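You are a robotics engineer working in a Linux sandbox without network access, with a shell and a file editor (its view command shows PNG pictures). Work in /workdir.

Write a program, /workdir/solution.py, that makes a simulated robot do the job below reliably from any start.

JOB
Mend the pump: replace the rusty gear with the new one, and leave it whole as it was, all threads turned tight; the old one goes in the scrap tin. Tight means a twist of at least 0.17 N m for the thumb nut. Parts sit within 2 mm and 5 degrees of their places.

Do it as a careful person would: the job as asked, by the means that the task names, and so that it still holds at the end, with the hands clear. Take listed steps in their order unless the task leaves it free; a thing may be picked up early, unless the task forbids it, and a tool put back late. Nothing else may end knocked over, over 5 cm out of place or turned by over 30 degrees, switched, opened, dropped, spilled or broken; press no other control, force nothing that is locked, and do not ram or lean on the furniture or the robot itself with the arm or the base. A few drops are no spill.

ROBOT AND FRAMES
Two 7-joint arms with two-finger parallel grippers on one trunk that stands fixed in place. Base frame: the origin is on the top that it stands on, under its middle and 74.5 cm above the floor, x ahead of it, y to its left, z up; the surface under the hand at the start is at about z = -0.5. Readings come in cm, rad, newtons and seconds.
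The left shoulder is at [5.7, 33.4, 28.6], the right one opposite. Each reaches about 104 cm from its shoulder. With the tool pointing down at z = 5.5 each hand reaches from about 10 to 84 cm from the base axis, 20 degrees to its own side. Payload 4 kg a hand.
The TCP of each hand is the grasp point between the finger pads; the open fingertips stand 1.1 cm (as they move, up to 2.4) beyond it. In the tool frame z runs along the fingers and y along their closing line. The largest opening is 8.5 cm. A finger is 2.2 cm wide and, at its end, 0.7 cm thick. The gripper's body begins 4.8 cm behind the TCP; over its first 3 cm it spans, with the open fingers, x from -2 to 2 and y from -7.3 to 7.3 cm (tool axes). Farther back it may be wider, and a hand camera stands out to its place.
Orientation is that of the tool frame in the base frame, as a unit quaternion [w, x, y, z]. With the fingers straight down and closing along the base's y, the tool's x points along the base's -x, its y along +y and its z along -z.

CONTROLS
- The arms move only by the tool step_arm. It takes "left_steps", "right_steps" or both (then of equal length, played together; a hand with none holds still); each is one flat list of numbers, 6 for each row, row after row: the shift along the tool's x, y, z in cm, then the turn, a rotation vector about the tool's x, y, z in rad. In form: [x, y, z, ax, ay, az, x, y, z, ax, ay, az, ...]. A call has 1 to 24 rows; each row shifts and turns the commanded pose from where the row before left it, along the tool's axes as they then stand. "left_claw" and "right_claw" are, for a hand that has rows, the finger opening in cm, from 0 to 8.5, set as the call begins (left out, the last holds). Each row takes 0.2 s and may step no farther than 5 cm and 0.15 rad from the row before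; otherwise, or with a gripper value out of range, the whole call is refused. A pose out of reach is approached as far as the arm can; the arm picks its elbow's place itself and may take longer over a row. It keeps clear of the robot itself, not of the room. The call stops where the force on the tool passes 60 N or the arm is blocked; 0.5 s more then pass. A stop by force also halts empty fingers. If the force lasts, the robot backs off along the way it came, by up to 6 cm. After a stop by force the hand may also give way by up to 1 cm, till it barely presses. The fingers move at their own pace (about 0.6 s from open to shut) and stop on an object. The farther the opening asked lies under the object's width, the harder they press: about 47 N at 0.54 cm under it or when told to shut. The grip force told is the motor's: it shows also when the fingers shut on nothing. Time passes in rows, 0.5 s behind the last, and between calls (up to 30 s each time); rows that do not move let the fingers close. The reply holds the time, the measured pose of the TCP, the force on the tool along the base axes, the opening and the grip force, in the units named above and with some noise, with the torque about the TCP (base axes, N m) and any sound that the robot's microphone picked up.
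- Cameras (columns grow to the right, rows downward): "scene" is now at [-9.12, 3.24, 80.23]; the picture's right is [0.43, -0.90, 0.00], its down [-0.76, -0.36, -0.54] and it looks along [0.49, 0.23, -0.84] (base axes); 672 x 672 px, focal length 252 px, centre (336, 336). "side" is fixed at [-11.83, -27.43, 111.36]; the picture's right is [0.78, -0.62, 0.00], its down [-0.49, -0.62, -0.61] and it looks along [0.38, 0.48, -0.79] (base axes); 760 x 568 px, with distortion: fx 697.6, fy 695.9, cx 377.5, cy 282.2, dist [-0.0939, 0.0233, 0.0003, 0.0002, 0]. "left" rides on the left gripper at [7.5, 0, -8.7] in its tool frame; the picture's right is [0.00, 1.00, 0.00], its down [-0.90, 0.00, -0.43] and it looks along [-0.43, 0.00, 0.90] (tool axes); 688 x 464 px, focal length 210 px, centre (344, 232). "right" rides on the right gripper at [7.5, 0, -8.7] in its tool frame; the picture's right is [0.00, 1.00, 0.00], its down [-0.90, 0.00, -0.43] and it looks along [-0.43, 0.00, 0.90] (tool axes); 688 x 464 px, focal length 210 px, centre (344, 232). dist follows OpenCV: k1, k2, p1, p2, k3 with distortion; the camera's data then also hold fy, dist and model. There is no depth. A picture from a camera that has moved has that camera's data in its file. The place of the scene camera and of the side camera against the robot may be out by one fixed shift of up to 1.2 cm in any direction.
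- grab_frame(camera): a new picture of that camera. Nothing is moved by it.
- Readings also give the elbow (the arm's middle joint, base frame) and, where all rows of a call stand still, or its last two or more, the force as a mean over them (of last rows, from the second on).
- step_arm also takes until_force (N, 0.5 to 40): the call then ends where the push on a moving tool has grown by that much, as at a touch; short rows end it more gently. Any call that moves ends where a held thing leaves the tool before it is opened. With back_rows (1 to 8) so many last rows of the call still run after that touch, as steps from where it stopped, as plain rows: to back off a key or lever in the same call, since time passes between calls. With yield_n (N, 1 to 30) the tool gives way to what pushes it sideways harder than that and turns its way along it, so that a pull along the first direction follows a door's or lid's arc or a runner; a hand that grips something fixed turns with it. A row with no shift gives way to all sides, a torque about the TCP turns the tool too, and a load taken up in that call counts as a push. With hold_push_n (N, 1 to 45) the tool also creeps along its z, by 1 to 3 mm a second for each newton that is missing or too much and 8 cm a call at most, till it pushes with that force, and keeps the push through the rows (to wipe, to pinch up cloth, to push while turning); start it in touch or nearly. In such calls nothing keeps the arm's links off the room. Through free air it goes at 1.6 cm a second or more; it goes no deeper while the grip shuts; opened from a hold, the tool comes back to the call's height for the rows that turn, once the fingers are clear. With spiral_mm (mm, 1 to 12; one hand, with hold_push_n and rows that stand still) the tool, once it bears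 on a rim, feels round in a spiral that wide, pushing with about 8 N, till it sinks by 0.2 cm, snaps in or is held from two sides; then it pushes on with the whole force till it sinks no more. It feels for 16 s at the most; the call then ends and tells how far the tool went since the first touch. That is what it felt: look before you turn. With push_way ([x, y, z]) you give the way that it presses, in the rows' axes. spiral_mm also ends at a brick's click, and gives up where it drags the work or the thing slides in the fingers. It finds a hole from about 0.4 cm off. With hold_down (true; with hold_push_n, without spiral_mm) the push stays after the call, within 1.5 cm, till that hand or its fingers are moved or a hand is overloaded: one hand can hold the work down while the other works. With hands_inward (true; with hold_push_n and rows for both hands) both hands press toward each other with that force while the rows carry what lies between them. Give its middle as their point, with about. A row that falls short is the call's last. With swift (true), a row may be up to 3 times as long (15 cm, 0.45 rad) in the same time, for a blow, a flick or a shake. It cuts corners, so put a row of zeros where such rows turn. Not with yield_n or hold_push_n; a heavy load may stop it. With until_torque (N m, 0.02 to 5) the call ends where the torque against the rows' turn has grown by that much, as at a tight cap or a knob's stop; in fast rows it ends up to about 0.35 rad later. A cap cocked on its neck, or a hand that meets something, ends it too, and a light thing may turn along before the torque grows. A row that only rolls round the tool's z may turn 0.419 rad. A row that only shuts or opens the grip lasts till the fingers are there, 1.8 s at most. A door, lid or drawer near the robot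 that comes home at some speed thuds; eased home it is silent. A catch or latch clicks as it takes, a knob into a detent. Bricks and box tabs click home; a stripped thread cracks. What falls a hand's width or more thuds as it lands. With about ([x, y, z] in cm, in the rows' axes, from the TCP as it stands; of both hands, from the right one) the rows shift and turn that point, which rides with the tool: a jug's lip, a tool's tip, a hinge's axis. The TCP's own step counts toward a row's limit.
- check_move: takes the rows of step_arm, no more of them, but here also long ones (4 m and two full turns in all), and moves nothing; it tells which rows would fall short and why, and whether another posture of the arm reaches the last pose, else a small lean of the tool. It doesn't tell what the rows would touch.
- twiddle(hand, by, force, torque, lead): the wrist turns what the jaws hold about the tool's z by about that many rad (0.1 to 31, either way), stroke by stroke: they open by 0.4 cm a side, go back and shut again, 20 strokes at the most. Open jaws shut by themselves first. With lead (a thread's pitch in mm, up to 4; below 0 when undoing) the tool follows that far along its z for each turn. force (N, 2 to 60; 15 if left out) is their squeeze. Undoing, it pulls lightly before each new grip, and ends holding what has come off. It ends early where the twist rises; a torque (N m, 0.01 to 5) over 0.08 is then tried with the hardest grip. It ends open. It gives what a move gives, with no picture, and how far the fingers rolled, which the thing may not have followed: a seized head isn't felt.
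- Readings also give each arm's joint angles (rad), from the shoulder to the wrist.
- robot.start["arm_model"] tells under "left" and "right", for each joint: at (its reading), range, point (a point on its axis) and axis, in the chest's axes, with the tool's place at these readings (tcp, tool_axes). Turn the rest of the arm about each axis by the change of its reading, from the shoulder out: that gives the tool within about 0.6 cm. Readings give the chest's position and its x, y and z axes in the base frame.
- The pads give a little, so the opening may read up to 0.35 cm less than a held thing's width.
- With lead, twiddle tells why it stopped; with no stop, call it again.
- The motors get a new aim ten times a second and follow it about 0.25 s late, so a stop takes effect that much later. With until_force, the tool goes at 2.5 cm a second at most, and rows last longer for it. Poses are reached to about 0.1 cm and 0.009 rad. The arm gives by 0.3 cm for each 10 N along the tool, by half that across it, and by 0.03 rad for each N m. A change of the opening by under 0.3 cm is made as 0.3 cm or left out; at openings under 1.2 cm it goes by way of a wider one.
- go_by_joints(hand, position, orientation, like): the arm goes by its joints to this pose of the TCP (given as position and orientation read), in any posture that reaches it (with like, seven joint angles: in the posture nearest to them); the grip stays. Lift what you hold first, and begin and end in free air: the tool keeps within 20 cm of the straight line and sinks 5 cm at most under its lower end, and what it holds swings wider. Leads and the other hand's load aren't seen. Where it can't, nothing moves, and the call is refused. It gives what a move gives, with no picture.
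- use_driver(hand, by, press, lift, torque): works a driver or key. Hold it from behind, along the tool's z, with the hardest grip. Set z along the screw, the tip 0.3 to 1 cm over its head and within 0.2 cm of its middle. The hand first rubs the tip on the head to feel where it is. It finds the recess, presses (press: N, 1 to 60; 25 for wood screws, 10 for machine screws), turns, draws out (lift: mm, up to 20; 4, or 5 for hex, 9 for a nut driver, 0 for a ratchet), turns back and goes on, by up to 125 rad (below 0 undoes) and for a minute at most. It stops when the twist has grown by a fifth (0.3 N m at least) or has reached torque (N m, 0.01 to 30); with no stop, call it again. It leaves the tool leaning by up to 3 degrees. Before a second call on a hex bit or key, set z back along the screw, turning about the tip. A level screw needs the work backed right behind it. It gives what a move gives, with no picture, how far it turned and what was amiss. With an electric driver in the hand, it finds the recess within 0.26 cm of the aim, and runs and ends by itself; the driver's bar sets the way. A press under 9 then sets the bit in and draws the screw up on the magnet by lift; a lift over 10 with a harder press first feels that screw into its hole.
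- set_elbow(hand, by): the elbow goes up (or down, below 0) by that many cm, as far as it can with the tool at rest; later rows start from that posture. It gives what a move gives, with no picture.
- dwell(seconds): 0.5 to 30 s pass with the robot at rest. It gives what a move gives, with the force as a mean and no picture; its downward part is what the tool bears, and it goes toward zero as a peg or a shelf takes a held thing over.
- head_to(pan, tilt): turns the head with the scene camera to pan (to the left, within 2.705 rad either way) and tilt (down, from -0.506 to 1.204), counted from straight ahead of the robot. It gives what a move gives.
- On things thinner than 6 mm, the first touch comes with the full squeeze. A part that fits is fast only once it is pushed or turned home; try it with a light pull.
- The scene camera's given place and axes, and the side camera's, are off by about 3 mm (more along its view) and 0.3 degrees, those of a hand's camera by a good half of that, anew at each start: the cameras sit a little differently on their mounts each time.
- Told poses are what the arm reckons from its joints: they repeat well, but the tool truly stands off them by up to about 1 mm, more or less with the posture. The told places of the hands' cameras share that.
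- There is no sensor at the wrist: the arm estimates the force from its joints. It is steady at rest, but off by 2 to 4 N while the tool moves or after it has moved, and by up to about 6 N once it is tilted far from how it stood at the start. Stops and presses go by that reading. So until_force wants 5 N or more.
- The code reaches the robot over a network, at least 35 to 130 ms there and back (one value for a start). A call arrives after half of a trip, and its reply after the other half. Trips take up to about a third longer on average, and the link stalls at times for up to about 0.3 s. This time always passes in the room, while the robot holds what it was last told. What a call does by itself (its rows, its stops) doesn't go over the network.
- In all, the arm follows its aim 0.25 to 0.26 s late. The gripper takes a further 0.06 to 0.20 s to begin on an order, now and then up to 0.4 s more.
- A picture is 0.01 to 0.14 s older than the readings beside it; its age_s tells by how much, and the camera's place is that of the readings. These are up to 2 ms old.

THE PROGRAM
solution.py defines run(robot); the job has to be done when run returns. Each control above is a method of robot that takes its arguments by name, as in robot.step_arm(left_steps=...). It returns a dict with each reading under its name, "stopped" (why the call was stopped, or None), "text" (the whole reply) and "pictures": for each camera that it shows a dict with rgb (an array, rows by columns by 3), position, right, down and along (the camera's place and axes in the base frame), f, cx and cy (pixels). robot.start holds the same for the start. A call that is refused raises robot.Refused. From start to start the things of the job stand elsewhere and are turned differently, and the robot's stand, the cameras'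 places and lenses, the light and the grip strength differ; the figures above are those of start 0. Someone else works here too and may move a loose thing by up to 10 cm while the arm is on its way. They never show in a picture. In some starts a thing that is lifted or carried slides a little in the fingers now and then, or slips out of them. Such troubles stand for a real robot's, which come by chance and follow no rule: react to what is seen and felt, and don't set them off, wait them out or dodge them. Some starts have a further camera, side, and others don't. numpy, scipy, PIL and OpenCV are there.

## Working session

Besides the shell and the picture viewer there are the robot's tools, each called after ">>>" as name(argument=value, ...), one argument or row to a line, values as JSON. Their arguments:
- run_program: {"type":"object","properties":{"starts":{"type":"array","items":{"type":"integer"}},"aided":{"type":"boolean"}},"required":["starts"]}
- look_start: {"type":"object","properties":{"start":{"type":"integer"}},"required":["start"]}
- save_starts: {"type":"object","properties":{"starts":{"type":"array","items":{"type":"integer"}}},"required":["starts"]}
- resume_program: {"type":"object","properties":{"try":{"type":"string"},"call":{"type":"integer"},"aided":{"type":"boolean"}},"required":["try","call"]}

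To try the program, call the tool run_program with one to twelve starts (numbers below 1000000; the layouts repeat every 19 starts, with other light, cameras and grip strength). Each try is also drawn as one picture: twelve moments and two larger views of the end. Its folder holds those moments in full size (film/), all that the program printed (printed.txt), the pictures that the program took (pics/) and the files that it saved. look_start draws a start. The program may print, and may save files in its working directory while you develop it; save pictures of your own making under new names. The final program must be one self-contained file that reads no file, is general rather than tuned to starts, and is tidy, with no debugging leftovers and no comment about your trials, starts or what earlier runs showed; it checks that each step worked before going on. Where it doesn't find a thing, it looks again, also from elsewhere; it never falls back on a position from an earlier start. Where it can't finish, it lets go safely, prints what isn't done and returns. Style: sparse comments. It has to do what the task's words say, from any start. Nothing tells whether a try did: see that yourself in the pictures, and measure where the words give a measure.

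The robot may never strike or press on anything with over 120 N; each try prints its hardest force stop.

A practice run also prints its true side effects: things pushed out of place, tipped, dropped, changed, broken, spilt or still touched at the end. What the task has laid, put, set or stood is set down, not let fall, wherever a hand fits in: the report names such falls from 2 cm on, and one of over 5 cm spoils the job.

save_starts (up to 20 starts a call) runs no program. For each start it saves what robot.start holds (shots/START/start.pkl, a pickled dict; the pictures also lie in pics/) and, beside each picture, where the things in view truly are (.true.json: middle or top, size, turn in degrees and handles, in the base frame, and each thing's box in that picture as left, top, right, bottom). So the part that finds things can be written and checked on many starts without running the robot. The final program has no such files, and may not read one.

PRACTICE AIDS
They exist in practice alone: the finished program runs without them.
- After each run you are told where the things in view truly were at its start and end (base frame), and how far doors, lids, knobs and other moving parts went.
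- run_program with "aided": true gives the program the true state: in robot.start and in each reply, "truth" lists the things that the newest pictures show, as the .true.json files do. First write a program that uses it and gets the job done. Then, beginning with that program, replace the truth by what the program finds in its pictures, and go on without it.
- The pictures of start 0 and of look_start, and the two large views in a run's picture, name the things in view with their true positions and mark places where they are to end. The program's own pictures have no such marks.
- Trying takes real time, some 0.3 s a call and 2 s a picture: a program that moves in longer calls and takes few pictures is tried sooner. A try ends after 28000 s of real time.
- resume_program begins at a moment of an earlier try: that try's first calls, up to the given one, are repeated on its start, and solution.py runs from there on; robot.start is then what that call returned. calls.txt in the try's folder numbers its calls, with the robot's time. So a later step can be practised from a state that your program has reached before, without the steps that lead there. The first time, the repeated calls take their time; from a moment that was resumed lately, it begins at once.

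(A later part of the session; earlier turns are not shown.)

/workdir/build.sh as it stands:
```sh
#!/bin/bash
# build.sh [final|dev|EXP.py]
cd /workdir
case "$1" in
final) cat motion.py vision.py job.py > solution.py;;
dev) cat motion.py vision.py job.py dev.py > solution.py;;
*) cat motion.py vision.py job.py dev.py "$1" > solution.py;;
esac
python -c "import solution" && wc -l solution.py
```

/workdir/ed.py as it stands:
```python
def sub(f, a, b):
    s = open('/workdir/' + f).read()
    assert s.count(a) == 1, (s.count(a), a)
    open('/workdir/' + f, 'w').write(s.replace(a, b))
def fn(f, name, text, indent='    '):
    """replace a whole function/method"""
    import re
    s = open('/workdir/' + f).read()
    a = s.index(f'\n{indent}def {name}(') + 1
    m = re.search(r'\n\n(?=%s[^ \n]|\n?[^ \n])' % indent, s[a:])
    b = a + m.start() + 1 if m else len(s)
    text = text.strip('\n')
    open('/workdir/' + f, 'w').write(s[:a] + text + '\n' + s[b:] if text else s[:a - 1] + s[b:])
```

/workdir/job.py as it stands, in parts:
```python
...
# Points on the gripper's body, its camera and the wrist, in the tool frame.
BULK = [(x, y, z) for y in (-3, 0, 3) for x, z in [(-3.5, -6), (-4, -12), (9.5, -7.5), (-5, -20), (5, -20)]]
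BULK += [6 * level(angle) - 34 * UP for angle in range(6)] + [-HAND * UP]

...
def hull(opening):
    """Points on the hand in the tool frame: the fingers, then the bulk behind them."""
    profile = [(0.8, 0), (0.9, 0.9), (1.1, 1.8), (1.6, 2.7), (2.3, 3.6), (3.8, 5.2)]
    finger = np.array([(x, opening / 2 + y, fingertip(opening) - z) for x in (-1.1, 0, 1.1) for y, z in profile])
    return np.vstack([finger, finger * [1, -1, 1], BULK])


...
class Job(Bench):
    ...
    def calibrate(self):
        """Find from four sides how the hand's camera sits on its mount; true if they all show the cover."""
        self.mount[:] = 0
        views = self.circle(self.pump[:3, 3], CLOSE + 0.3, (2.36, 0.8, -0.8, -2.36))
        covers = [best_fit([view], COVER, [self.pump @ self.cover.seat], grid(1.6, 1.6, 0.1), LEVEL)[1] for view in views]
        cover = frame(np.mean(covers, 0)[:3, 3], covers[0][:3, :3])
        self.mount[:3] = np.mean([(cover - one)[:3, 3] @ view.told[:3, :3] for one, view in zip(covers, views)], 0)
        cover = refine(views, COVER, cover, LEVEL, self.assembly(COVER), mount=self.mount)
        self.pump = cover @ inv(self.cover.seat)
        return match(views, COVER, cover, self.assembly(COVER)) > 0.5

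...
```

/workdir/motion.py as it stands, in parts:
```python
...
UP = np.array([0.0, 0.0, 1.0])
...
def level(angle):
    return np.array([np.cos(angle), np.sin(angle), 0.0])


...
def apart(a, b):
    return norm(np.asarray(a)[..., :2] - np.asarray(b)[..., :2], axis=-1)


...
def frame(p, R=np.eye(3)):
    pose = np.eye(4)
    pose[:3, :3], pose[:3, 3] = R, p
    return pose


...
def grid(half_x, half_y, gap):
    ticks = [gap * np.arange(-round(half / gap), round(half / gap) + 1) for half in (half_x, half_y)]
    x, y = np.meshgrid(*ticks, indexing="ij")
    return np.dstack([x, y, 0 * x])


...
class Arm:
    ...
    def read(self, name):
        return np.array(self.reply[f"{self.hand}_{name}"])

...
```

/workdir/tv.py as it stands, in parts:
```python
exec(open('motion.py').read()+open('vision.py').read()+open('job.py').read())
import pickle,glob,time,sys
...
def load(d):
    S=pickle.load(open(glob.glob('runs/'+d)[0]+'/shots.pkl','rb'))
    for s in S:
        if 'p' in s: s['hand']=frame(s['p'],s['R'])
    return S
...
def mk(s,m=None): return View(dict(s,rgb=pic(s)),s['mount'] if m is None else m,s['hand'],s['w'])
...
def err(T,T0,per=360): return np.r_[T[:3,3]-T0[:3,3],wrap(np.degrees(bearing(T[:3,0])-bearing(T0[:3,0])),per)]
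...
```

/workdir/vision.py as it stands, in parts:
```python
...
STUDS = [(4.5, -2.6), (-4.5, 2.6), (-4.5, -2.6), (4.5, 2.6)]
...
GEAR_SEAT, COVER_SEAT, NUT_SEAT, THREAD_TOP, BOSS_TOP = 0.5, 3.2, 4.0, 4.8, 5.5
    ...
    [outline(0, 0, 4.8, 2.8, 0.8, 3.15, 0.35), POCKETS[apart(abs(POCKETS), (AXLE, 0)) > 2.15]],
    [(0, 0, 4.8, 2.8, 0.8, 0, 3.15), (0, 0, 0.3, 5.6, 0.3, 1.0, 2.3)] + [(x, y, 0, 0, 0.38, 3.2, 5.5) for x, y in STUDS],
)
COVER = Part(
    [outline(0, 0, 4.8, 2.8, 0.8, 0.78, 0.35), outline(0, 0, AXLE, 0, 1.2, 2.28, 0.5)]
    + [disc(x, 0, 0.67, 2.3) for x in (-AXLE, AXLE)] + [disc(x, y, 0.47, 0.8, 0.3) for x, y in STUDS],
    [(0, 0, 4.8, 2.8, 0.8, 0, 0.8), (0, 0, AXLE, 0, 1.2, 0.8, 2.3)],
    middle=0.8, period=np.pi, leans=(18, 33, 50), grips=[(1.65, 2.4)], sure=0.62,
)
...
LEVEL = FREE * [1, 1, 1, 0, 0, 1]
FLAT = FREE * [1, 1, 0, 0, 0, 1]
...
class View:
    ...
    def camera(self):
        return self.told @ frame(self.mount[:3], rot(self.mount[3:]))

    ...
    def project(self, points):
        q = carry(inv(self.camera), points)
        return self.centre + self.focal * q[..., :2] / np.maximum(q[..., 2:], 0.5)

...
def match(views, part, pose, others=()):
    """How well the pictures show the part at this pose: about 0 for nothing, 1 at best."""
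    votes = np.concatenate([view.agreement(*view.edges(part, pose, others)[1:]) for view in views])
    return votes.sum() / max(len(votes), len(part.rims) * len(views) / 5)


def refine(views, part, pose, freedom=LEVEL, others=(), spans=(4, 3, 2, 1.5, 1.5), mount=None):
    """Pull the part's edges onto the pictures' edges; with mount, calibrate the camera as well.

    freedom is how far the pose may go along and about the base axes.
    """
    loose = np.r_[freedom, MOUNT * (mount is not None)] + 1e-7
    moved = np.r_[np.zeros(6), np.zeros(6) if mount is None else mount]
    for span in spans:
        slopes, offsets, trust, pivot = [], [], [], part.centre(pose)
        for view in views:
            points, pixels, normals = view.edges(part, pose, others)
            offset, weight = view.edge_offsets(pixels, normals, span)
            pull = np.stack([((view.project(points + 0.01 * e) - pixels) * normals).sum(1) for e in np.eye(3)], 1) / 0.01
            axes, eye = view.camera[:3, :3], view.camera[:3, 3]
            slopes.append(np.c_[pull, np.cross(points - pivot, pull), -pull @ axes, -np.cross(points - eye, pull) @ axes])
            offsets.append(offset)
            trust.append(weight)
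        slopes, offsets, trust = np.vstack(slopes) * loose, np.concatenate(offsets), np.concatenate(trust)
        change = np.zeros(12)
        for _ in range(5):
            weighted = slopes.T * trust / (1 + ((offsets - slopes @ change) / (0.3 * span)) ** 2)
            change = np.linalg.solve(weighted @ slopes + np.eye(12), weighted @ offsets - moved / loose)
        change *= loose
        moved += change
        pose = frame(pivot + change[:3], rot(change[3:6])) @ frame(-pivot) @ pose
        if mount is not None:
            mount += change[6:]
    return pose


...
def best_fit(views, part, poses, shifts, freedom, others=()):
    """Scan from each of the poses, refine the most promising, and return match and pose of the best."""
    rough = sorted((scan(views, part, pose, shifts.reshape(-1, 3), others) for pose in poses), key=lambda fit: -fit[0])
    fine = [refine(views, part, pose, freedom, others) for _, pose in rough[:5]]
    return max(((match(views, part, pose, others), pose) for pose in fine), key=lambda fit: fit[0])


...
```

```bash
cd /workdir && python - <<'E'
from ed import *
sub('vision.py', '''    [(0, 0, 4.8, 2.8, 0.8, 0, 3.15), (0, 0, 0.3, 5.6, 0.3, 1.0, 2.3)] + [(x, y, 0, 0, 0.38, 3.2, 5.5) for x, y in STUDS],
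''', '''    [(0, 0, 4.8, 2.8, 0.8, 0, 3.15), (0, 0, 0.3, 5.6, 0.3, 1.0, 2.3)]
    + [(x, y, 0, 0, 0.38, 3.2, 5.5) for x, y in STUDS],
''')
sub('vision.py', '''            pull = np.stack([((view.project(points + 0.01 * e) - pixels) * normals).sum(1) for e in np.eye(3)], 1) / 0.01
            axes, eye = view.camera[:3, :3], view.camera[:3, 3]
            slopes.append(np.c_[pull, np.cross(points - pivot, pull), -pull @ axes, -np.cross(points - eye, pull) @ axes])
''', '''            nudged = view.project(points[:, None] + 0.01 * np.eye(3))
            pull = ((nudged - pixels[:, None]) * normals[:, None]).sum(2) / 0.01
            axes, rays = view.camera[:3, :3], points - view.camera[:3, 3]
            slopes.append(np.c_[pull, np.cross(points - pivot, pull), -pull @ axes, np.cross(pull, rays) @ axes])
''')
sub('job.py', '''        covers = [best_fit([view], COVER, [self.pump @ self.cover.seat], grid(1.6, 1.6, 0.1), LEVEL)[1] for view in views]
''', '''        guess = self.pump @ self.cover.seat
        covers = [best_fit([view], COVER, [guess], grid(1.6, 1.6, 0.1), LEVEL)[1] for view in views]
''')
E
./build.sh final; cat off.py; python - <<'E'
import sys; sys.argv=['x']
exec(open('/workdir/tv.py').read())
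S=load('021_start14')
s=[s for s in S if s['call']==238][0]
v=mk(s); T=s['pump']@frame(COVER_SEAT*UP)
P=refine([v],COVER,frame([.1,.1,0])@T,FLAT); print(err(P,T), match([v],COVER,P))
P=refine([v],COVER,frame([100,.1,0])@T,FLAT); print(err(P,T))
print(hull(3).shape)
E
```

```text
1325 solution.py
exec(open('tv.py').read())
class R0:
    start=pickle.load(open('shots/0/start.pkl','rb'))
def mkjob(s):
    j=Job(R0); j.pump,j.board,j.wood,j.mount=s['pump'],s['board'],s['wood'],s['mount']
    for t in j.things: t.fitted=False
    j.drive.fitted=True
    return j
def show(fit,part): return f'{fit[0]:.2f} {part.centre(fit[1])} tilt {tl(fit[1])}'
[0.24 0.1  0.   0.09] 0.30018488
[100.    0.1   0.    0. ]
(58, 3)
```

```bash
cd /workdir && python - <<'E'
import sys; sys.argv=['x']
exec(open('/workdir/tv.py').read())
for r in ('021_start14','021_start9'):
  S=load(r)
  for s in S[:40]:
    if 'circle' not in s['by'] or s['wood'] is None: continue
    v=mk(s); T=s['pump']@frame(COVER_SEAT*UP)
    if apart(s['hand'][:3,3],T[:3,3])>12: continue
    P=refine([v],COVER,frame([.1,.1,0])@T,FLAT); print(r,s['call'],err(P,T), round(float(match([v],COVER,P)),2), T[:3,3], [(t['centre'],t['tilt']) for t in s['truth'] if t['name']=='pump cover'])
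E
head -12 runs/021_start14/log.txt | cut -c1-250
```

```text
021_start14 44 [-0.02  0.01 -0.    0.02] 0.5 [28.59 19.11  4.05] [([28.7, 19.0, 5.1], 0)]
021_start14 48 [-0.04  0.04  0.   -0.46] 0.53 [28.59 19.11  4.05] [([28.7, 19.0, 5.1], 0)]
021_start14 52 [-0.01  0.01  0.   -0.15] 0.52 [28.59 19.11  4.05] [([28.7, 19.0, 5.1], 0)]
021_start14 55 [ 0.03  0.04 -0.    0.08] 0.52 [28.59 19.11  4.05] [([28.7, 19.0, 5.1], 0)]
021_start14 59 [ 0.03  0.03 -0.    0.18] 0.51 [28.59 19.11  4.05] [([28.7, 19.0, 5.1], 0)]
021_start14 63 [ 0.    0.04 -0.    0.22] 0.54 [28.59 19.11  4.05] [([28.7, 19.0, 5.1], 0)]
021_start14 67 [-0.02 -0.    0.    0.19] 0.5 [28.59 19.11  4.05] [([28.7, 19.0, 5.1], 0)]
021_start14 71 [ 0.01  0.03  0.   -0.51] 0.53 [28.59 19.11  4.05] [([28.7, 19.0, 5.1], 0)]
021_start14 75 [-0.01 -0.01  0.    0.05] 0.53 [28.59 19.11  4.05] [([28.7, 19.0, 5.1], 0)]
021_start14 78 [-0.03 -0.08  0.   -0.41] 0.3 [28.59 19.11  4.05] [([28.7, 19.0, 5.1], 0)]
021_start14 112 [-0.04  0.01  0.    0.04] 0.5 [28.59 19.11  4.05] [([28.7, 19.0, 5.1], 0)]
021_start14 116 [ 0.    0.11  0.   -0.22] 0.59 [28.59 19.11  4.05] [([28.7, 19.0, 5.1], 0)]
021_start14 120 [-0.01  0.   -0.    0.03] 0.5 [28.59 19.11  4.05] [([28.7, 19.0, 5.1], 0)]
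021_start14 125 [0.01 0.05 0.   0.38] 0.54 [28.59 19.11  4.05] [([28.7, 19.0, 5.1], 0)]
021_start14 129 [ 0.01  0.02 -0.   -0.02] 0.53 [28.59 19.11  4.05] [([28.7, 19.0, 5.1], 0)]
021_start14 133 [-0.05  0.03  0.   -0.02] 0.56 [28.59 19.11  4.05] [([28.7, 19.0, 5.1], 0)]
021_start14 164 [0.19 0.   0.   0.03] 0.38 [28.59 19.11  4.05] [([29.0, 19.1, 5.6], 7)]
021_start9 41 [-0.02  0.02 -0.    0.05] 0.54 [43.37  3.68  4.25] [([43.4, 3.7, 5.4], 0)]
021_start9 45 [ 0.03 -0.04 -0.    0.14] 0.52 [43.37  3.68  4.25] [([43.4, 3.7, 5.4], 0)]
021_start9 49 [-0.01 -0.01 -0.    0.09] 0.52 [43.37  3.68  4.25] [([43.4, 3.7, 5.4], 0)]
021_start9 64 [ 0.01  0.02 -0.    0.11] 0.53 [43.37  3.68  4.25] [([43.4, 3.7, 5.4], 0)]
021_start9 68 [ 0.01 -0.02 -0.    0.08] 0.52 [43.37  3.68  4.25] [([43.4, 3.7, 5.4], 0)]
021_start9 72 [ 0.   -0.01 -0.    0.18] 0.52 [43.37  3.68  4.25] [([43.4, 3.7, 5.4], 0)]
021_start9 75 [-0.03 -0.01 -0.   -0.11] 0.53 [43.37  3.68  4.25] [([43.4, 3.7, 5.4], 0)]
021_start9 79 [ 0.02 -0.01 -0.    0.02] 0.48 [43.37  3.68  4.25] [([43.4, 3.7, 5.4], 0)]
021_start9 111 [ 0.01 -0.02 -0.    0.05] 0.53 [43.37  3.68  4.25] [([43.4, 3.7, 5.4], 0)]
021_start9 115 [ 0.05 -0.01 -0.    0.25] 0.53 [43.37  3.68  4.25] [([43.4, 3.7, 5.4], 0)]
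021_start9 119 [-0.    0.02 -0.   -0.03] 0.47 [43.37  3.68  4.25] [([43.4, 3.7, 5.4], 0)]
021_start9 128 [ 0.02 -0.03 -0.    0.07] 0.38 [43.37  3.68  4.25] [([43.4, 3.7, 5.4], 0)]
021_start9 132 [-0.04 -0.01 -0.    0.31] 0.51 [43.37  3.68  4.25] [([43.4, 3.7, 5.4], 0)]
021_start9 220 [ 0.04  0.1  -0.   -0.01] 0.52 [43.37  3.68  4.25] [([43.4, 3.8, 5.4], 0)]
17 t33 spot_pump  -> True <[28.54 19.39  1.07] yaw 89.2 tilt 0.0>[0. 0. 0. 0. 0. 0.]
33 t51 calibrate  -> True 
      ! 38 step_arm stopped in row 15 (right hand): touch
38 t61 lower  -> -0.18 d [ 0.02 -0.02] z 7.72 F [ 0.6 -0.3  1.3] Tz -0.06 w 0.0 j [-0.11  0.09  0.34]
39 t62 free_spot [P [28.58 17.91  8.93]] -> [31.54 -6.43  0.85] 
39 t62 measure_pump  -> None <[28.59 19.11  0.85] yaw -90.7 tilt 0.0>[ 0.11  0.01  0.22 -0.    0.    0.  ]
        true [([28.7, 19.0, 3.5], -91.0, 0)]
52 t78 candidates  -> [[30.62 42.84  2.35] [32.99 52.56  2.35] [23.2  49.67  2.35]] 
63 t89 recognise [scrap tin [V V V] [30.62 42.84  2.35] [0]] -> [0.86 <[30.38 42.69  0.6 ] yaw 89.4 tilt 0.0>] 
63 t89 find  -> <[30.38 42.69  0.6 ] yaw 89.4 tilt 0.0> 
        true [([30.5, 42.5, 2.3], -91.0, 0)]
== [new gear upright]
```

```bash
cd /workdir && sed -n 24,42p runs/021_start14/log.txt | cut -c1-220; python tv.py 021_start14 133 164; sed -n 134,160p runs/021_start14/calls.txt | cut -c1-160
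```

```text
120 t165 recognise [new gear [V V V] [25.   26.25 13.84] [0 31 90 128]] -> [0.13 <[26.15 25.51  0.05] yaw 42.4 tilt 22.1>] 
120 t165 recognise [new gear [V V V] [25.   26.25 13.84] [0 31 90 128]] -> [0 <[26.66 25.15  0.8 ] yaw 2.2 tilt 0.0>] 
120 t165 candidates  -> [[24.76 33.16  2.7 ] [33.48 30.55  2.7 ] [24.71 28.91  2.7 ]] 
133 t208 recognise [new gear [V V V] [24.76 33.16  2.7 ] [0 31 90 128]] -> [0.41 <[25.32 33.85  3.94] yaw -42.9 tilt 127.1>] 
133 t208 find  -> <[25.32 33.85  3.94] yaw -42.9 tilt 127.1> 
        true [([24.5, 32.0, 2.6], -42.0, 127)]
134 t208 choose  -> <[24.08 31.51  4.16] yaw -117.9 tilt 152.9> 
147 t233 take_up  -> None hold <[-2.25 -0.    1.4 ] yaw -85.6 tilt 80.0> slid False
        true [([24.5, 32.1, 2.6], -42.0, 126)]
149 t234 check_hold [] -> V hold <[-2.25 -0.    1.4 ] yaw -85.6 tilt 80.0> slid False
149 t234 free_spot [P [24.14 31.65  7.9 ] 2.80] -> [17.94  5.98  0.85] 
150 t234 choose  -> <[19.17  6.31  4.06] yaw -165.0 tilt 120.0> 
      ! 157 step_arm stopped in row 12 (right hand): touch
157 t249 lower  -> -0.25 d [-0.03  0.11] z 2.96 F [ 0.  -2.8  4. ] Tz -0.46 w 4.15 j [-0.47 -0.18  2.49]
Once more with the new gear: regrip.
172 t267 recognise [new gear [V V V] [17.9   6.09  2.58] [0 31 90 128]] -> [0.52 <[19.2   6.35  0.98] yaw -29.1 tilt 29.8>] 
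172 t267 find  -> <[19.2   6.35  0.98] yaw -29.1 tilt 29.8> 
        true [([18.4, 5.4, 3.1], -55.0, 31)]
173 t267 choose  -> <[17.87  4.93  6.2 ] yaw 47.0 tilt 179.8> 
134 216.0 s check_move
135 217.8 s step_arm
136 219.3 s step_arm
137 221.5 s step_arm
138 222.3 s step_arm
139 223.5 s step_arm
140 224.6 s step_arm
141 225.4 s step_arm
142 225.5 s grab_frame
143 228.1 s step_arm
144 229.7 s step_arm
145 230.5 s step_arm
146 230.6 s grab_frame
147 232.8 s step_arm
148 233.5 s step_arm
149 233.6 s grab_frame
150 234.0 s check_move
151 235.4 s step_arm
152 237.7 s step_arm
153 238.9 s set_elbow
154 241.1 s step_arm
155 242.2 s set_elbow
156 246.3 s step_arm
157 249.2 s step_arm
158 250.2 s step_arm
159 251.0 s step_arm
160 252.1 s step_arm
```

View /tmp/a.png

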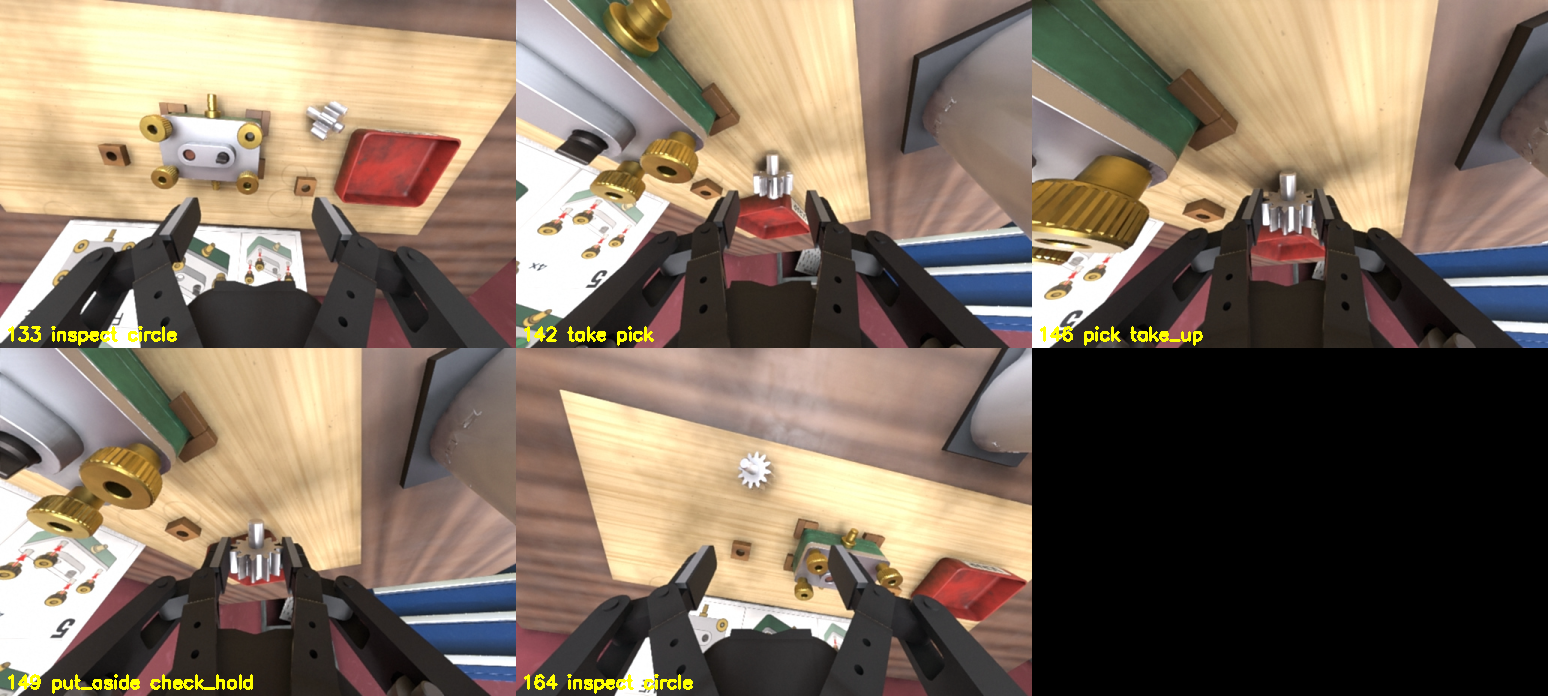

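```bash
cd /workdir && python - <<'E'
from ed import *
sub('job.py', '''BULK = [(x, y, z) for y in (-3, 0, 3) for x, z in [(-3.5, -6), (-4, -12), (9.5, -7.5), (-5, -20), (5, -20)]]
''', '''BULK = [level(k * np.pi / 5) * [2.9 + z / 10, 5.8, 0] - z * UP for z in range(6, 22, 2) for k in range(10)]
BULK += [(9.5, y, -7.5) for y in range(-4, 5, 2)]
''')
E
./build.sh final
mkdir -p bak/022 && cp motion.py vision.py job.py solution.py bak/022/
```

```text
1326 solution.py
```

>>> run_program(
  starts=[200,201,202,203,204,205,206,207,208,209,210,211],
)

```text
start 200: the program ran to its end; ended at 2095 s after 1311 calls; force stops 0; side effects: none; picture: runs/022_start200/film.png
truly, at the start (base frame, cm): drive gear middle [46.6, 15.3, 4.5], turned -150.0 degrees; new gear middle [32.1, -0.5, 3.2], turned 64.0 degrees; pump cover middle [45.0, 14.3, 5.2], turned -150.0 degrees; thumb nut middle [47.6, 18.9, 6.1], turned -49.0 degrees; thumb nut middle [50.2, 14.4, 6.1], turned -150.0 degrees; thumb nut middle [39.8, 14.3, 6.1], turned -150.0 degrees; thumb nut middle [42.4, 9.8, 6.2], turned -106.0 degrees; rusty gear middle [43.5, 13.4, 3.7], turned -135.0 degrees; pump scrap top [66.0, 24.9, 1.3], turned -150.0 degrees; leaflet middle [57.3, -9.5, 12.6], turned -150.0 degrees; pump body middle [45.0, 14.3, 3.6], turned -150.0 degrees; pump board middle [45.3, 13.9, 0.7], turned -150.0 degrees; scrap tin middle [66.0, 24.9, 2.4], turned -150.0 degrees
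truly, at the end (base frame, cm): drive gear middle [46.6, 15.4, 4.5], turned -150.0 degrees; new gear middle [43.5, 13.6, 3.7], turned -105.0 degrees; pump cover middle [45.1, 14.5, 5.2], turned -150.0 degrees; thumb nut middle [47.6, 18.9, 6.1], turned -63.0 degrees; thumb nut middle [50.2, 14.4, 6.1], turned 78.0 degrees; thumb nut middle [39.8, 14.4, 6.1], turned 73.0 degrees; thumb nut middle [42.4, 9.9, 6.1], turned -125.0 degrees; rusty gear middle [66.3, 24.8, 3.6], turned 118.0 degrees; pump scrap top [66.1, 25.0, 1.3], turned -150.0 degrees; pump body middle [45.0, 14.4, 3.6], turned -150.0 degrees; pump board middle [45.3, 13.9, 0.7], turned -150.0 degrees; scrap tin middle [66.1, 25.0, 2.4], turned -150.0 degrees; leaflet middle [57.3, -9.5, 12.6], turned -150.0 degrees
The pump is mended.

start 201: the program ran to its end; ended at 2104 s after 1299 calls; force stops 0; side effects: none; picture: runs/022_start201/film.png
truly, at the start (base frame, cm): drive gear middle [39.1, 18.9, 5.0], turned -105.0 degrees; new gear middle [38.1, -4.9, 3.8], turned 76.0 degrees; pump cover middle [38.7, 17.1, 5.8], turned -105.0 degrees; thumb nut middle [37.3, 22.1, 6.6], turned -105.0 degrees; thumb nut middle [42.3, 20.8, 6.9], turned -112.0 degrees; thumb nut middle [35.0, 13.4, 6.6], turned -105.0 degrees; thumb nut middle [40.0, 12.1, 6.7], turned -124.0 degrees; rusty gear middle [38.2, 15.4, 4.3], turned -90.0 degrees; pump scrap top [46.1, 39.5, 1.8], turned -105.0 degrees; pump body middle [38.7, 17.1, 4.2], turned -105.0 degrees; pump board middle [39.1, 17.0, 1.3], turned -105.0 degrees; scrap tin middle [46.1, 39.5, 2.9], turned -105.0 degrees; leaflet middle [63.8, 10.6, 13.2], turned -105.0 degrees
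truly, at the end (base frame, cm): drive gear middle [39.1, 18.8, 5.0], turned -105.0 degrees; new gear middle [38.2, 15.3, 4.3], turned -90.0 degrees; pump cover middle [38.7, 17.0, 5.8], turned -106.0 degrees; thumb nut middle [37.3, 22.1, 6.6], turned 114.0 degrees; thumb nut middle [42.4, 20.7, 6.6], turned 120.0 degrees; thumb nut middle [34.9, 13.4, 6.6], turned 132.0 degrees; thumb nut middle [40.0, 12.0, 6.6], turned -29.0 degrees; rusty gear middle [46.1, 39.5, 4.2], turned 70.0 degrees; pump scrap top [46.1, 39.4, 1.8], turned -105.0 degrees; pump body middle [38.6, 17.1, 4.2], turned -105.0 degrees; pump board middle [39.2, 17.0, 1.3], turned -105.0 degrees; leaflet middle [63.8, 10.6, 13.2], turned -105.0 degrees; scrap tin middle [46.1, 39.4, 2.9], turned -105.0 degrees
The pump is mended.

start 202: the program ran to its end; ended at 2093 s after 1272 calls; force stops 0; side effects: none; picture: runs/022_start202/film.png
truly, at the start (base frame, cm): drive gear middle [29.0, 26.1, 4.6], turned -82.0 degrees; new gear middle [39.5, 9.5, 3.4], turned -89.0 degrees; pump cover middle [29.2, 24.4, 5.4], turned -82.0 degrees; thumb nut middle [26.0, 28.5, 6.5], turned -131.0 degrees; thumb nut middle [31.2, 29.2, 6.5], turned -116.0 degrees; thumb nut middle [27.2, 19.6, 6.2], turned -82.0 degrees; thumb nut middle [32.4, 20.3, 6.3], turned -178.0 degrees; rusty gear middle [29.4, 22.6, 3.9], turned -67.0 degrees; pump scrap top [27.5, 47.9, 1.4], turned -82.0 degrees; pump body middle [29.2, 24.4, 3.8], turned -82.0 degrees; pump board middle [29.7, 24.4, 0.9], turned -82.0 degrees; leaflet middle [54.8, 28.6, 12.8], turned -82.0 degrees; scrap tin middle [27.5, 47.9, 2.5], turned -82.0 degrees
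truly, at the end (base frame, cm): drive gear middle [28.9, 26.1, 4.6], turned -82.0 degrees; new gear middle [29.4, 22.5, 3.9], turned 82.0 degrees; pump cover middle [29.2, 24.3, 5.4], turned -83.0 degrees; thumb nut middle [26.0, 28.5, 6.2], turned 97.0 degrees; thumb nut middle [31.2, 29.1, 6.2], turned -5.0 degrees; thumb nut middle [27.1, 19.5, 6.2], turned -97.0 degrees; thumb nut middle [32.3, 20.2, 6.2], turned 171.0 degrees; rusty gear middle [27.5, 47.5, 3.7], turned 76.0 degrees; pump scrap top [27.5, 47.8, 1.4], turned -82.0 degrees; pump body middle [29.2, 24.3, 3.8], turned -83.0 degrees; pump board middle [29.7, 24.4, 0.9], turned -82.0 degrees; scrap tin middle [27.5, 47.8, 2.5], turned -82.0 degrees; leaflet middle [54.8, 28.6, 12.8], turned -82.0 degrees
The pump is mended.

start 203: the program ran to its end; ended at 2134 s after 1359 calls; force stops 0; side effects: none; picture: runs/022_start203/film.png
truly, at the start (base frame, cm): drive gear middle [26.0, 26.8, 4.5], turned -85.0 degrees; new gear middle [29.4, 4.6, 3.2], turned 17.0 degrees; pump cover middle [26.1, 25.0, 5.2], turned -85.0 degrees; thumb nut middle [23.1, 29.3, 6.2], turned -150.0 degrees; thumb nut middle [28.3, 29.8, 6.3], turned -137.0 degrees; thumb nut middle [24.0, 20.3, 6.3], turned 129.0 degrees; thumb nut middle [29.1, 20.8, 6.2], turned -20.0 degrees; rusty gear middle [26.3, 23.3, 3.7], turned -70.0 degrees; pump scrap top [25.5, 48.6, 1.3], turned -85.0 degrees; leaflet middle [52.0, 27.4, 12.6], turned -85.0 degrees; pump body middle [26.1, 25.0, 3.6], turned -85.0 degrees; pump board middle [26.6, 25.1, 0.7], turned -85.0 degrees; scrap tin middle [25.5, 48.6, 2.4], turned -85.0 degrees
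truly, at the end (base frame, cm): drive gear middle [25.9, 26.9, 4.5], turned -85.0 degrees; new gear middle [26.2, 23.3, 3.7], turned -70.0 degrees; pump cover middle [26.0, 25.2, 5.2], turned -85.0 degrees; thumb nut middle [23.1, 29.4, 6.1], turned 80.0 degrees; thumb nut middle [28.3, 29.8, 6.1], turned -34.0 degrees; thumb nut middle [23.8, 20.4, 6.1], turned 7.0 degrees; thumb nut middle [29.0, 20.8, 6.1], turned 38.0 degrees; rusty gear middle [25.3, 48.3, 3.5], turned 68.0 degrees; pump scrap top [25.5, 48.6, 1.3], turned -85.0 degrees; pump body middle [26.1, 25.1, 3.6], turned -85.0 degrees; pump board middle [26.6, 25.1, 0.7], turned -85.0 degrees; scrap tin middle [25.5, 48.6, 2.4], turned -85.0 degrees; leaflet middle [52.0, 27.4, 12.6], turned -85.0 degrees
Once more with the new gear: the new gear slipped out.
Once more with the thumb nut: the thumb nut slipped out.
The pump is mended.

start 204: the program ran to its end; ended at 2060 s after 1308 calls; force stops 0; side effects: none; picture: runs/022_start204/film.png
truly, at the start (base frame, cm): drive gear middle [28.7, 20.8, 4.4], turned -91.0 degrees; new gear middle [26.4, 5.4, 3.1], turned 65.0 degrees; pump cover middle [28.7, 19.0, 5.1], turned -91.0 degrees; thumb nut middle [26.1, 23.5, 6.1], turned -141.0 degrees; thumb nut middle [31.3, 23.5, 6.2], turned 63.0 degrees; thumb nut middle [26.0, 14.5, 6.0], turned -91.0 degrees; thumb nut middle [31.2, 14.5, 6.1], turned -114.0 degrees; rusty gear middle [28.6, 17.2, 3.6], turned -76.0 degrees; pump scrap top [30.4, 42.5, 1.2], turned -91.0 degrees; leaflet middle [54.5, 12.4, 12.6], turned -90.0 degrees; scrap tin middle [30.4, 42.5, 2.3], turned -91.0 degrees; pump body middle [28.7, 19.0, 3.5], turned -91.0 degrees; pump board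 middle [29.2, 19.0, 0.6], turned -91.0 degrees
truly, at the end (base frame, cm): drive gear middle [28.7, 20.9, 4.4], turned -91.0 degrees; new gear middle [28.7, 17.3, 3.6], turned -136.0 degrees; pump cover middle [28.7, 19.2, 5.1], turned -91.0 degrees; thumb nut middle [26.2, 23.6, 6.0], turned -152.0 degrees; thumb nut middle [31.4, 23.5, 6.0], turned 172.0 degrees; thumb nut middle [26.0, 14.6, 6.0], turned 150.0 degrees; thumb nut middle [31.2, 14.5, 6.0], turned -125.0 degrees; rusty gear middle [30.4, 42.1, 3.4], turned 70.0 degrees; pump scrap top [30.5, 42.5, 1.2], turned -91.0 degrees; pump body middle [28.7, 19.1, 3.5], turned -91.0 degrees; pump board middle [29.2, 19.1, 0.6], turned -91.0 degrees; scrap tin middle [30.5, 42.5, 2.3], turned -91.0 degrees; leaflet middle [54.5, 12.4, 12.6], turned -90.0 degrees
The pump is mended.

start 205: the program ran to its end; ended at 1433 s after 824 calls; force stops 0; side effects: none; picture: runs/022_start205/film.png
truly, at the start (base frame, cm): drive gear middle [23.6, -9.0, 4.7], turned -84.0 degrees; new gear middle [33.6, -12.6, 3.4], turned 11.0 degrees; pump cover middle [23.8, -10.8, 5.4], turned -84.0 degrees; thumb nut middle [20.8, -6.6, 6.3], turned -84.0 degrees; thumb nut middle [25.9, -6.0, 6.5], turned -136.0 degrees; thumb nut middle [21.7, -15.5, 6.5], turned 114.0 degrees; thumb nut middle [26.9, -15.0, 6.3], turned -84.0 degrees; rusty gear middle [24.0, -12.6, 3.9], turned -69.0 degrees; pump scrap top [22.8, 12.8, 1.5], turned -84.0 degrees; leaflet middle [49.9, -8.0, 12.9], turned -83.0 degrees; scrap tin middle [22.8, 12.8, 2.6], turned -84.0 degrees; pump body middle [23.8, -10.8, 3.8], turned -84.0 degrees; pump board middle [24.3, -10.7, 0.9], turned -84.0 degrees
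truly, at the end (base frame, cm): drive gear middle [23.6, -8.9, 4.7], turned -84.0 degrees; new gear middle [23.3, -12.7, 4.9], turned -85.0 degrees; pump cover middle [29.5, -33.7, 2.2], turned -84.0 degrees; thumb nut middle [21.8, 0.6, 2.3], turned 174.0 degrees; thumb nut middle [33.7, -4.6, 2.3], turned -6.0 degrees; thumb nut middle [34.2, -19.9, 2.3], turned -108.0 degrees; thumb nut middle [33.8, 7.4, 2.3], turned -25.0 degrees; rusty gear middle [22.9, 12.8, 3.8], turned 79.0 degrees; pump scrap top [22.8, 12.7, 1.5], turned -84.0 degrees; pump body middle [23.8, -10.8, 3.8], turned -84.0 degrees; pump board middle [24.3, -10.7, 0.9], turned -84.0 degrees; leaflet middle [49.9, -8.0, 12.9], turned -83.0 degrees; scrap tin middle [22.8, 12.7, 2.6], turned -84.0 degrees
Once more with the new gear: the new gear slipped out.
Once more with the new gear: stopped in row 8 (left hand): the force on the tool changed by as much as was asked; the commanded pose now lies on the row's line, as far along as the tool got.
Once more with the new gear: stopped in row 9 (left hand): the force on the tool changed by as much as was asked; the commanded pose now lies on the row's line, as far along as the tool got.
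Once more with the new gear: stopped in row 8 (left hand): the force on the tool changed by as much as was asked; the commanded pose now lies on the row's line, as far along as the tool got.
Once more with the new gear: stopped in row 6 (left hand): the force on the tool changed by as much as was asked; the commanded pose now lies on the row's line, as far along as the tool got.
Once more with the new gear: stopped in row 9 (left hand): the force on the tool changed by as much as was asked; the commanded pose now lies on the row's line, as far along as the tool got.
Once more with the new gear: stopped in row 6 (left hand): the force on the tool changed by as much as was asked; the commanded pose now lies on the row's line, as far along as the tool got.
Once more with the new gear: stopped in row 9 (left hand): the force on the tool changed by as much as was asked; the commanded pose now lies on the row's line, as far along as the tool got.
Stopped: too many mishaps with the new gear. Not done: fit the new gear, refit the cover, refit and tighten nut 1, refit and tighten nut 2, refit and tighten nut 3, refit and tighten nut 4.

start 206: the program ran to its end; ended at 2274 s after 1383 calls; force stops 0; side effects: none; picture: runs/022_start206/film.png
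truly, at the start (base frame, cm): drive gear middle [22.9, -10.7, 4.2], turned -83.0 degrees; new gear middle [36.0, -19.8, 3.0], turned 103.0 degrees; pump cover middle [23.2, -12.5, 5.0], turned -83.0 degrees; thumb nut middle [20.0, -8.4, 5.9], turned 74.0 degrees; thumb nut middle [25.1, -7.7, 5.8], turned -83.0 degrees; thumb nut middle [21.2, -17.3, 6.0], turned -66.0 degrees; thumb nut middle [26.3, -16.6, 5.8], turned -83.0 degrees; rusty gear middle [23.4, -14.3, 3.5], turned -68.0 degrees; pump scrap top [21.6, 11.0, 1.0], turned -83.0 degrees; leaflet middle [49.8, -10.1, 12.4], turned -82.0 degrees; pump body middle [23.2, -12.5, 3.4], turned -83.0 degrees; pump board middle [23.6, -12.4, 0.5], turned -83.0 degrees; scrap tin middle [21.6, 11.0, 2.1], turned -83.0 degrees
truly, at the end (base frame, cm): drive gear middle [22.9, -10.8, 4.2], turned -84.0 degrees; new gear middle [23.3, -14.4, 3.5], turned -39.0 degrees; pump cover middle [23.1, -12.6, 5.0], turned -83.0 degrees; thumb nut middle [20.0, -8.4, 5.8], turned 53.0 degrees; thumb nut middle [25.2, -7.8, 5.8], turned 150.0 degrees; thumb nut middle [21.1, -17.3, 5.8], turned 170.0 degrees; thumb nut middle [26.2, -16.7, 5.8], turned 87.0 degrees; rusty gear middle [21.5, 11.2, 3.4], turned 59.0 degrees; pump scrap top [21.6, 10.9, 1.0], turned -83.0 degrees; pump body middle [23.1, -12.6, 3.4], turned -83.0 degrees; pump board middle [23.7, -12.5, 0.5], turned -83.0 degrees; leaflet middle [49.8, -10.1, 12.4], turned -82.0 degrees; scrap tin middle [21.6, 10.9, 2.1], turned -83.0 degrees
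Once more with the thumb nut: the thumb nut is no longer where it was.
Once more with the thumb nut: the thumb nut needs a fresh grip.
The pump is mended.

start 207: the program ran to its end; ended at 2237 s after 1385 calls; force stops 0; side effects: none; picture: runs/022_start207/film.png
truly, at the start (base frame, cm): drive gear middle [32.5, 7.8, 4.3], turned -130.0 degrees; new gear middle [19.9, -7.3, 3.0], turned 70.0 degrees; pump cover middle [31.4, 6.4, 5.0], turned -130.0 degrees; thumb nut middle [32.2, 11.6, 5.9], turned -130.0 degrees; thumb nut middle [36.2, 8.3, 6.0], turned -174.0 degrees; thumb nut middle [26.5, 4.6, 5.9], turned -130.0 degrees; thumb nut middle [30.5, 1.3, 6.0], turned -89.0 degrees; rusty gear middle [30.2, 5.1, 3.5], turned -115.0 degrees; pump scrap top [47.5, 23.6, 1.1], turned -130.0 degrees; leaflet middle [51.4, -10.1, 12.5], turned -130.0 degrees; scrap tin middle [47.5, 23.6, 2.2], turned -130.0 degrees; pump body middle [31.4, 6.4, 3.4], turned -130.0 degrees; pump board middle [31.8, 6.1, 0.5], turned -130.0 degrees
truly, at the end (base frame, cm): drive gear middle [32.6, 7.8, 4.3], turned -134.0 degrees; new gear middle [30.2, 5.1, 3.5], turned -114.0 degrees; pump cover middle [31.4, 6.4, 5.0], turned -131.0 degrees; thumb nut middle [32.3, 11.6, 5.9], turned 100.0 degrees; thumb nut middle [36.2, 8.2, 5.9], turned -173.0 degrees; thumb nut middle [26.4, 4.7, 5.9], turned -16.0 degrees; thumb nut middle [30.4, 1.3, 5.9], turned -102.0 degrees; rusty gear middle [47.6, 23.7, 3.4], turned -33.0 degrees; pump scrap top [47.5, 23.6, 1.1], turned -130.0 degrees; pump body middle [31.3, 6.4, 3.4], turned -130.0 degrees; pump board middle [31.7, 6.1, 0.5], turned -130.0 degrees; scrap tin middle [47.5, 23.6, 2.2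], turned -130.0 degrees; leaflet middle [51.4, -10.1, 12.5], turned -130.0 degrees
Once more with the new gear: the new gear needs a fresh grip.
Once more with the new gear: the new gear needs a fresh grip.
The pump is mended.

start 208: the program ran to its end; ended at 2007 s after 1269 calls; force stops 0; side effects: none; picture: runs/022_start208/film.png
truly, at the start (base frame, cm): drive gear middle [30.3, 21.7, 4.4], turned -81.0 degrees; new gear middle [39.5, 25.0, 3.1], turned 108.0 degrees; pump cover middle [30.6, 19.9, 5.1], turned -81.0 degrees; thumb nut middle [27.3, 24.0, 6.0], turned -81.0 degrees; thumb nut middle [32.5, 24.8, 6.2], turned 136.0 degrees; thumb nut middle [28.8, 15.1, 6.2], turned 150.0 degrees; thumb nut middle [33.9, 15.9, 6.2], turned 54.0 degrees; rusty gear middle [30.9, 18.2, 3.6], turned -66.0 degrees; pump scrap top [28.4, 43.4, 1.2], turned -81.0 degrees; pump body middle [30.6, 19.9, 3.5], turned -81.0 degrees; pump board middle [31.1, 20.0, 0.6], turned -81.0 degrees; leaflet middle [56.3, 24.1, 12.6], turned -81.0 degrees; scrap tin middle [28.4, 43.4, 2.3], turned -81.0 degrees
truly, at the end (base frame, cm): drive gear middle [30.4, 21.7, 4.4], turned -80.0 degrees; new gear middle [30.9, 18.2, 3.6], turned -98.0 degrees; pump cover middle [30.7, 20.0, 5.1], turned -82.0 degrees; thumb nut middle [27.4, 24.0, 6.0], turned 150.0 degrees; thumb nut middle [32.6, 24.8, 6.0], turned -119.0 degrees; thumb nut middle [28.7, 15.1, 6.0], turned 13.0 degrees; thumb nut middle [33.9, 15.9, 6.0], turned 153.0 degrees; rusty gear middle [28.6, 42.8, 3.4], turned 81.0 degrees; pump scrap top [28.4, 43.4, 1.2], turned -81.0 degrees; pump body middle [30.6, 20.0, 3.5], turned -82.0 degrees; pump board middle [31.1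, 20.0, 0.6], turned -81.0 degrees; scrap tin middle [28.4, 43.4, 2.3], turned -81.0 degrees; leaflet middle [56.3, 24.1, 12.6], turned -81.0 degrees
The pump is mended.

start 209: the program ran to its end; ended at 2070 s after 1286 calls; force stops 0; side effects: none; picture: runs/022_start209/film.png
truly, at the start (base frame, cm): drive gear middle [29.2, 22.4, 4.6], turned -93.0 degrees; new gear middle [28.6, 2.7, 3.4], turned 55.0 degrees; pump cover middle [29.1, 20.6, 5.4], turned -93.0 degrees; thumb nut middle [26.7, 25.2, 6.2], turned -93.0 degrees; thumb nut middle [31.9, 25.0, 6.4], turned -10.0 degrees; thumb nut middle [26.3, 16.2, 6.2], turned -93.0 degrees; thumb nut middle [31.5, 16.0, 6.4], turned 98.0 degrees; rusty gear middle [29.0, 18.8, 3.9], turned -78.0 degrees; pump scrap top [31.7, 44.0, 1.4], turned -93.0 degrees; leaflet middle [55.1, 19.4, 12.8], turned -93.0 degrees; scrap tin middle [31.7, 44.0, 2.5], turned -93.0 degrees; pump body middle [29.1, 20.6, 3.8], turned -93.0 degrees; pump board middle [29.6, 20.6, 0.9], turned -93.0 degrees
truly, at the end (base frame, cm): drive gear middle [29.2, 22.3, 4.6], turned -93.0 degrees; new gear middle [29.0, 18.7, 3.9], turned -168.0 degrees; pump cover middle [29.1, 20.6, 5.4], turned -93.0 degrees; thumb nut middle [26.7, 25.2, 6.2], turned 134.0 degrees; thumb nut middle [31.9, 24.9, 6.2], turned -136.0 degrees; thumb nut middle [26.2, 16.2, 6.2], turned 124.0 degrees; thumb nut middle [31.4, 15.9, 6.2], turned -144.0 degrees; rusty gear middle [31.6, 43.6, 3.7], turned 85.0 degrees; pump scrap top [31.7, 44.0, 1.4], turned -93.0 degrees; pump body middle [29.1, 20.6, 3.8], turned -93.0 degrees; pump board middle [29.6, 20.5, 0.9], turned -93.0 degrees; scrap tin middle [31.7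, 44.0, 2.5], turned -93.0 degrees; leaflet middle [55.1, 19.4, 12.8], turned -93.0 degrees
The pump is mended.

start 210: the program ran to its end; ended at 2177 s after 1396 calls; force stops 0; side effects: none; picture: runs/022_start210/film.png
truly, at the start (base frame, cm): drive gear middle [33.0, 17.8, 4.8], turned -90.0 degrees; new gear middle [43.4, 2.3, 3.6], turned -55.0 degrees; pump cover middle [33.0, 16.0, 5.6], turned -90.0 degrees; thumb nut middle [30.4, 20.6, 6.4], turned -90.0 degrees; thumb nut middle [35.6, 20.5, 6.4], turned -90.0 degrees; thumb nut middle [30.4, 11.6, 6.4], turned 5.0 degrees; thumb nut middle [35.6, 11.5, 6.4], turned -90.0 degrees; rusty gear middle [33.0, 14.2, 4.1], turned -75.0 degrees; pump scrap top [34.6, 39.5, 1.6], turned -90.0 degrees; scrap tin middle [34.6, 39.5, 2.7], turned -90.0 degrees; pump body middle [33.0, 16.0, 4.0], turned -90.0 degrees; leaflet middle [59.3, 15.4, 13.0], turned -90.0 degrees; pump board middle [33.5, 16.0, 1.1], turned -90.0 degrees
truly, at the end (base frame, cm): drive gear middle [33.0, 17.8, 4.8], turned -91.0 degrees; new gear middle [32.9, 14.2, 4.1], turned -105.0 degrees; pump cover middle [32.9, 16.0, 5.5], turned -91.0 degrees; thumb nut middle [30.4, 20.5, 6.4], turned 145.0 degrees; thumb nut middle [35.6, 20.5, 6.4], turned 142.0 degrees; thumb nut middle [30.3, 11.5, 6.4], turned -131.0 degrees; thumb nut middle [35.5, 11.5, 6.4], turned 122.0 degrees; rusty gear middle [34.7, 39.1, 3.9], turned 72.0 degrees; pump scrap top [34.6, 39.5, 1.6], turned -90.0 degrees; pump body middle [32.9, 16.0, 4.0], turned -91.0 degrees; pump board middle [33.5, 16.0, 1.1], turned -90.0 degrees; scrap tin middle [34.6, 39.5, 2.7], turned -90.0 degrees; leaflet middle [59.3,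 15.4, 13.0], turned -90.0 degrees
Once more with the new gear: the new gear needs a fresh grip.
The pump is mended.

start 211: the program ran to its end; ended at 2223 s after 1352 calls; force stops 0; side effects: none; picture: runs/022_start211/film.png
truly, at the start (base frame, cm): drive gear middle [28.0, 25.0, 4.8], turned -78.0 degrees; new gear middle [35.3, 14.5, 3.5], turned -41.0 degrees; pump cover middle [28.4, 23.2, 5.5], turned -78.0 degrees; thumb nut middle [24.9, 27.1, 6.4], turned -78.0 degrees; thumb nut middle [30.0, 28.2, 6.4], turned -78.0 degrees; thumb nut middle [26.8, 18.3, 6.5], turned -16.0 degrees; thumb nut middle [31.9, 19.4, 6.5], turned -93.0 degrees; rusty gear middle [28.8, 21.5, 4.0], turned -63.0 degrees; pump scrap top [25.0, 46.5, 1.6], turned -78.0 degrees; pump body middle [28.4, 23.2, 3.9], turned -78.0 degrees; leaflet middle [54.0, 28.2, 13.0], turned -78.0 degrees; pump board middle [28.9, 23.3, 1.0], turned -78.0 degrees; scrap tin middle [25.0, 46.5, 2.7], turned -78.0 degrees
truly, at the end (base frame, cm): drive gear middle [28.1, 25.0, 4.8], turned -78.0 degrees; new gear middle [28.9, 21.5, 4.0], turned -33.0 degrees; pump cover middle [28.5, 23.3, 5.5], turned -78.0 degrees; thumb nut middle [25.0, 27.2, 6.4], turned 146.0 degrees; thumb nut middle [30.1, 28.2, 6.4], turned 161.0 degrees; thumb nut middle [26.8, 18.3, 6.4], turned -40.0 degrees; thumb nut middle [31.9, 19.4, 6.4], turned 7.0 degrees; rusty gear middle [25.1, 46.3, 3.8], turned 89.0 degrees; pump scrap top [25.0, 46.5, 1.6], turned -78.0 degrees; pump body middle [28.5, 23.3, 3.9], turned -78.0 degrees; pump board middle [29.0, 23.4, 1.0], turned -78.0 degrees; scrap tin middle [25.0, 46.5, 2.7], turned -78.0 degrees; leaflet middle [54.0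, 28.2, 13.0], turned -78.0 degrees
Once more with the cover: the cover needs a fresh grip.
The pump is mended.
```

```bash
cd /workdir; ls runs/022_start205 runs/022_start205/pics | head -20; ls runs/022_start205/pics | tail -4; grep -n grab_frame runs/022_start205/calls.txt | awk '{printf "%d:%s(%s) ", NR, $1, $2}' | tr ' ' '\n' | tail -42 | tr '\n' ' '
```

```text
runs/022_start205:
calls.txt
film
film.png
pics
printed.txt
solution.py

runs/022_start205/pics:
000_left.json
000_left.png
000_right.json
000_right.png
000_scene.json
000_scene.png
000_side.json
000_side.png
008_scene.json
008_scene.png
021_left.json
871_left.json
871_left.png
881_left.json
881_left.png
51:577:577(919.5) 52:581:581(924.6) 53:585:585(929.6) 54:590:590(934.3) 55:594:594(939.3) 56:598:598(944.3) 57:601:601(947.1) 58:605:605(952.2) 59:609:609(957.2) 60:619:619(971.8) 61:623:623(976.6) 62:633:633(995.6) 63:637:637(1000.6) 64:641:641(1005.6) 65:644:644(1007.5) 66:648:648(1012.6) 67:652:652(1017.6) 68:665:665(1065.9) 69:672:672(1075.2) 70:676:676(1080.3) 71:682:682(1087.8) 72:693:693(1128.8) 73:699:699(1136.3) 74:703:703(1141.6) 75:707:707(1146.7) 76:720:720(1192.3) 77:726:726(1199.2) 78:730:730(1204.2) 79:734:734(1209.2) 80:745:745(1251.8) 81:752:752(1260.4) 82:756:756(1265.4) 83:762:762(1272.9) 84:771:771(1310.2) 85:777:777(1317.1) 86:781:781(1322.1) 87:785:785(1327.2) 88:796:796(1371.1) 89:802:802(1377.6) 90:806:806(1382.7) 91:810:810(1387.7) 92:820:820(1427.0) 
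```

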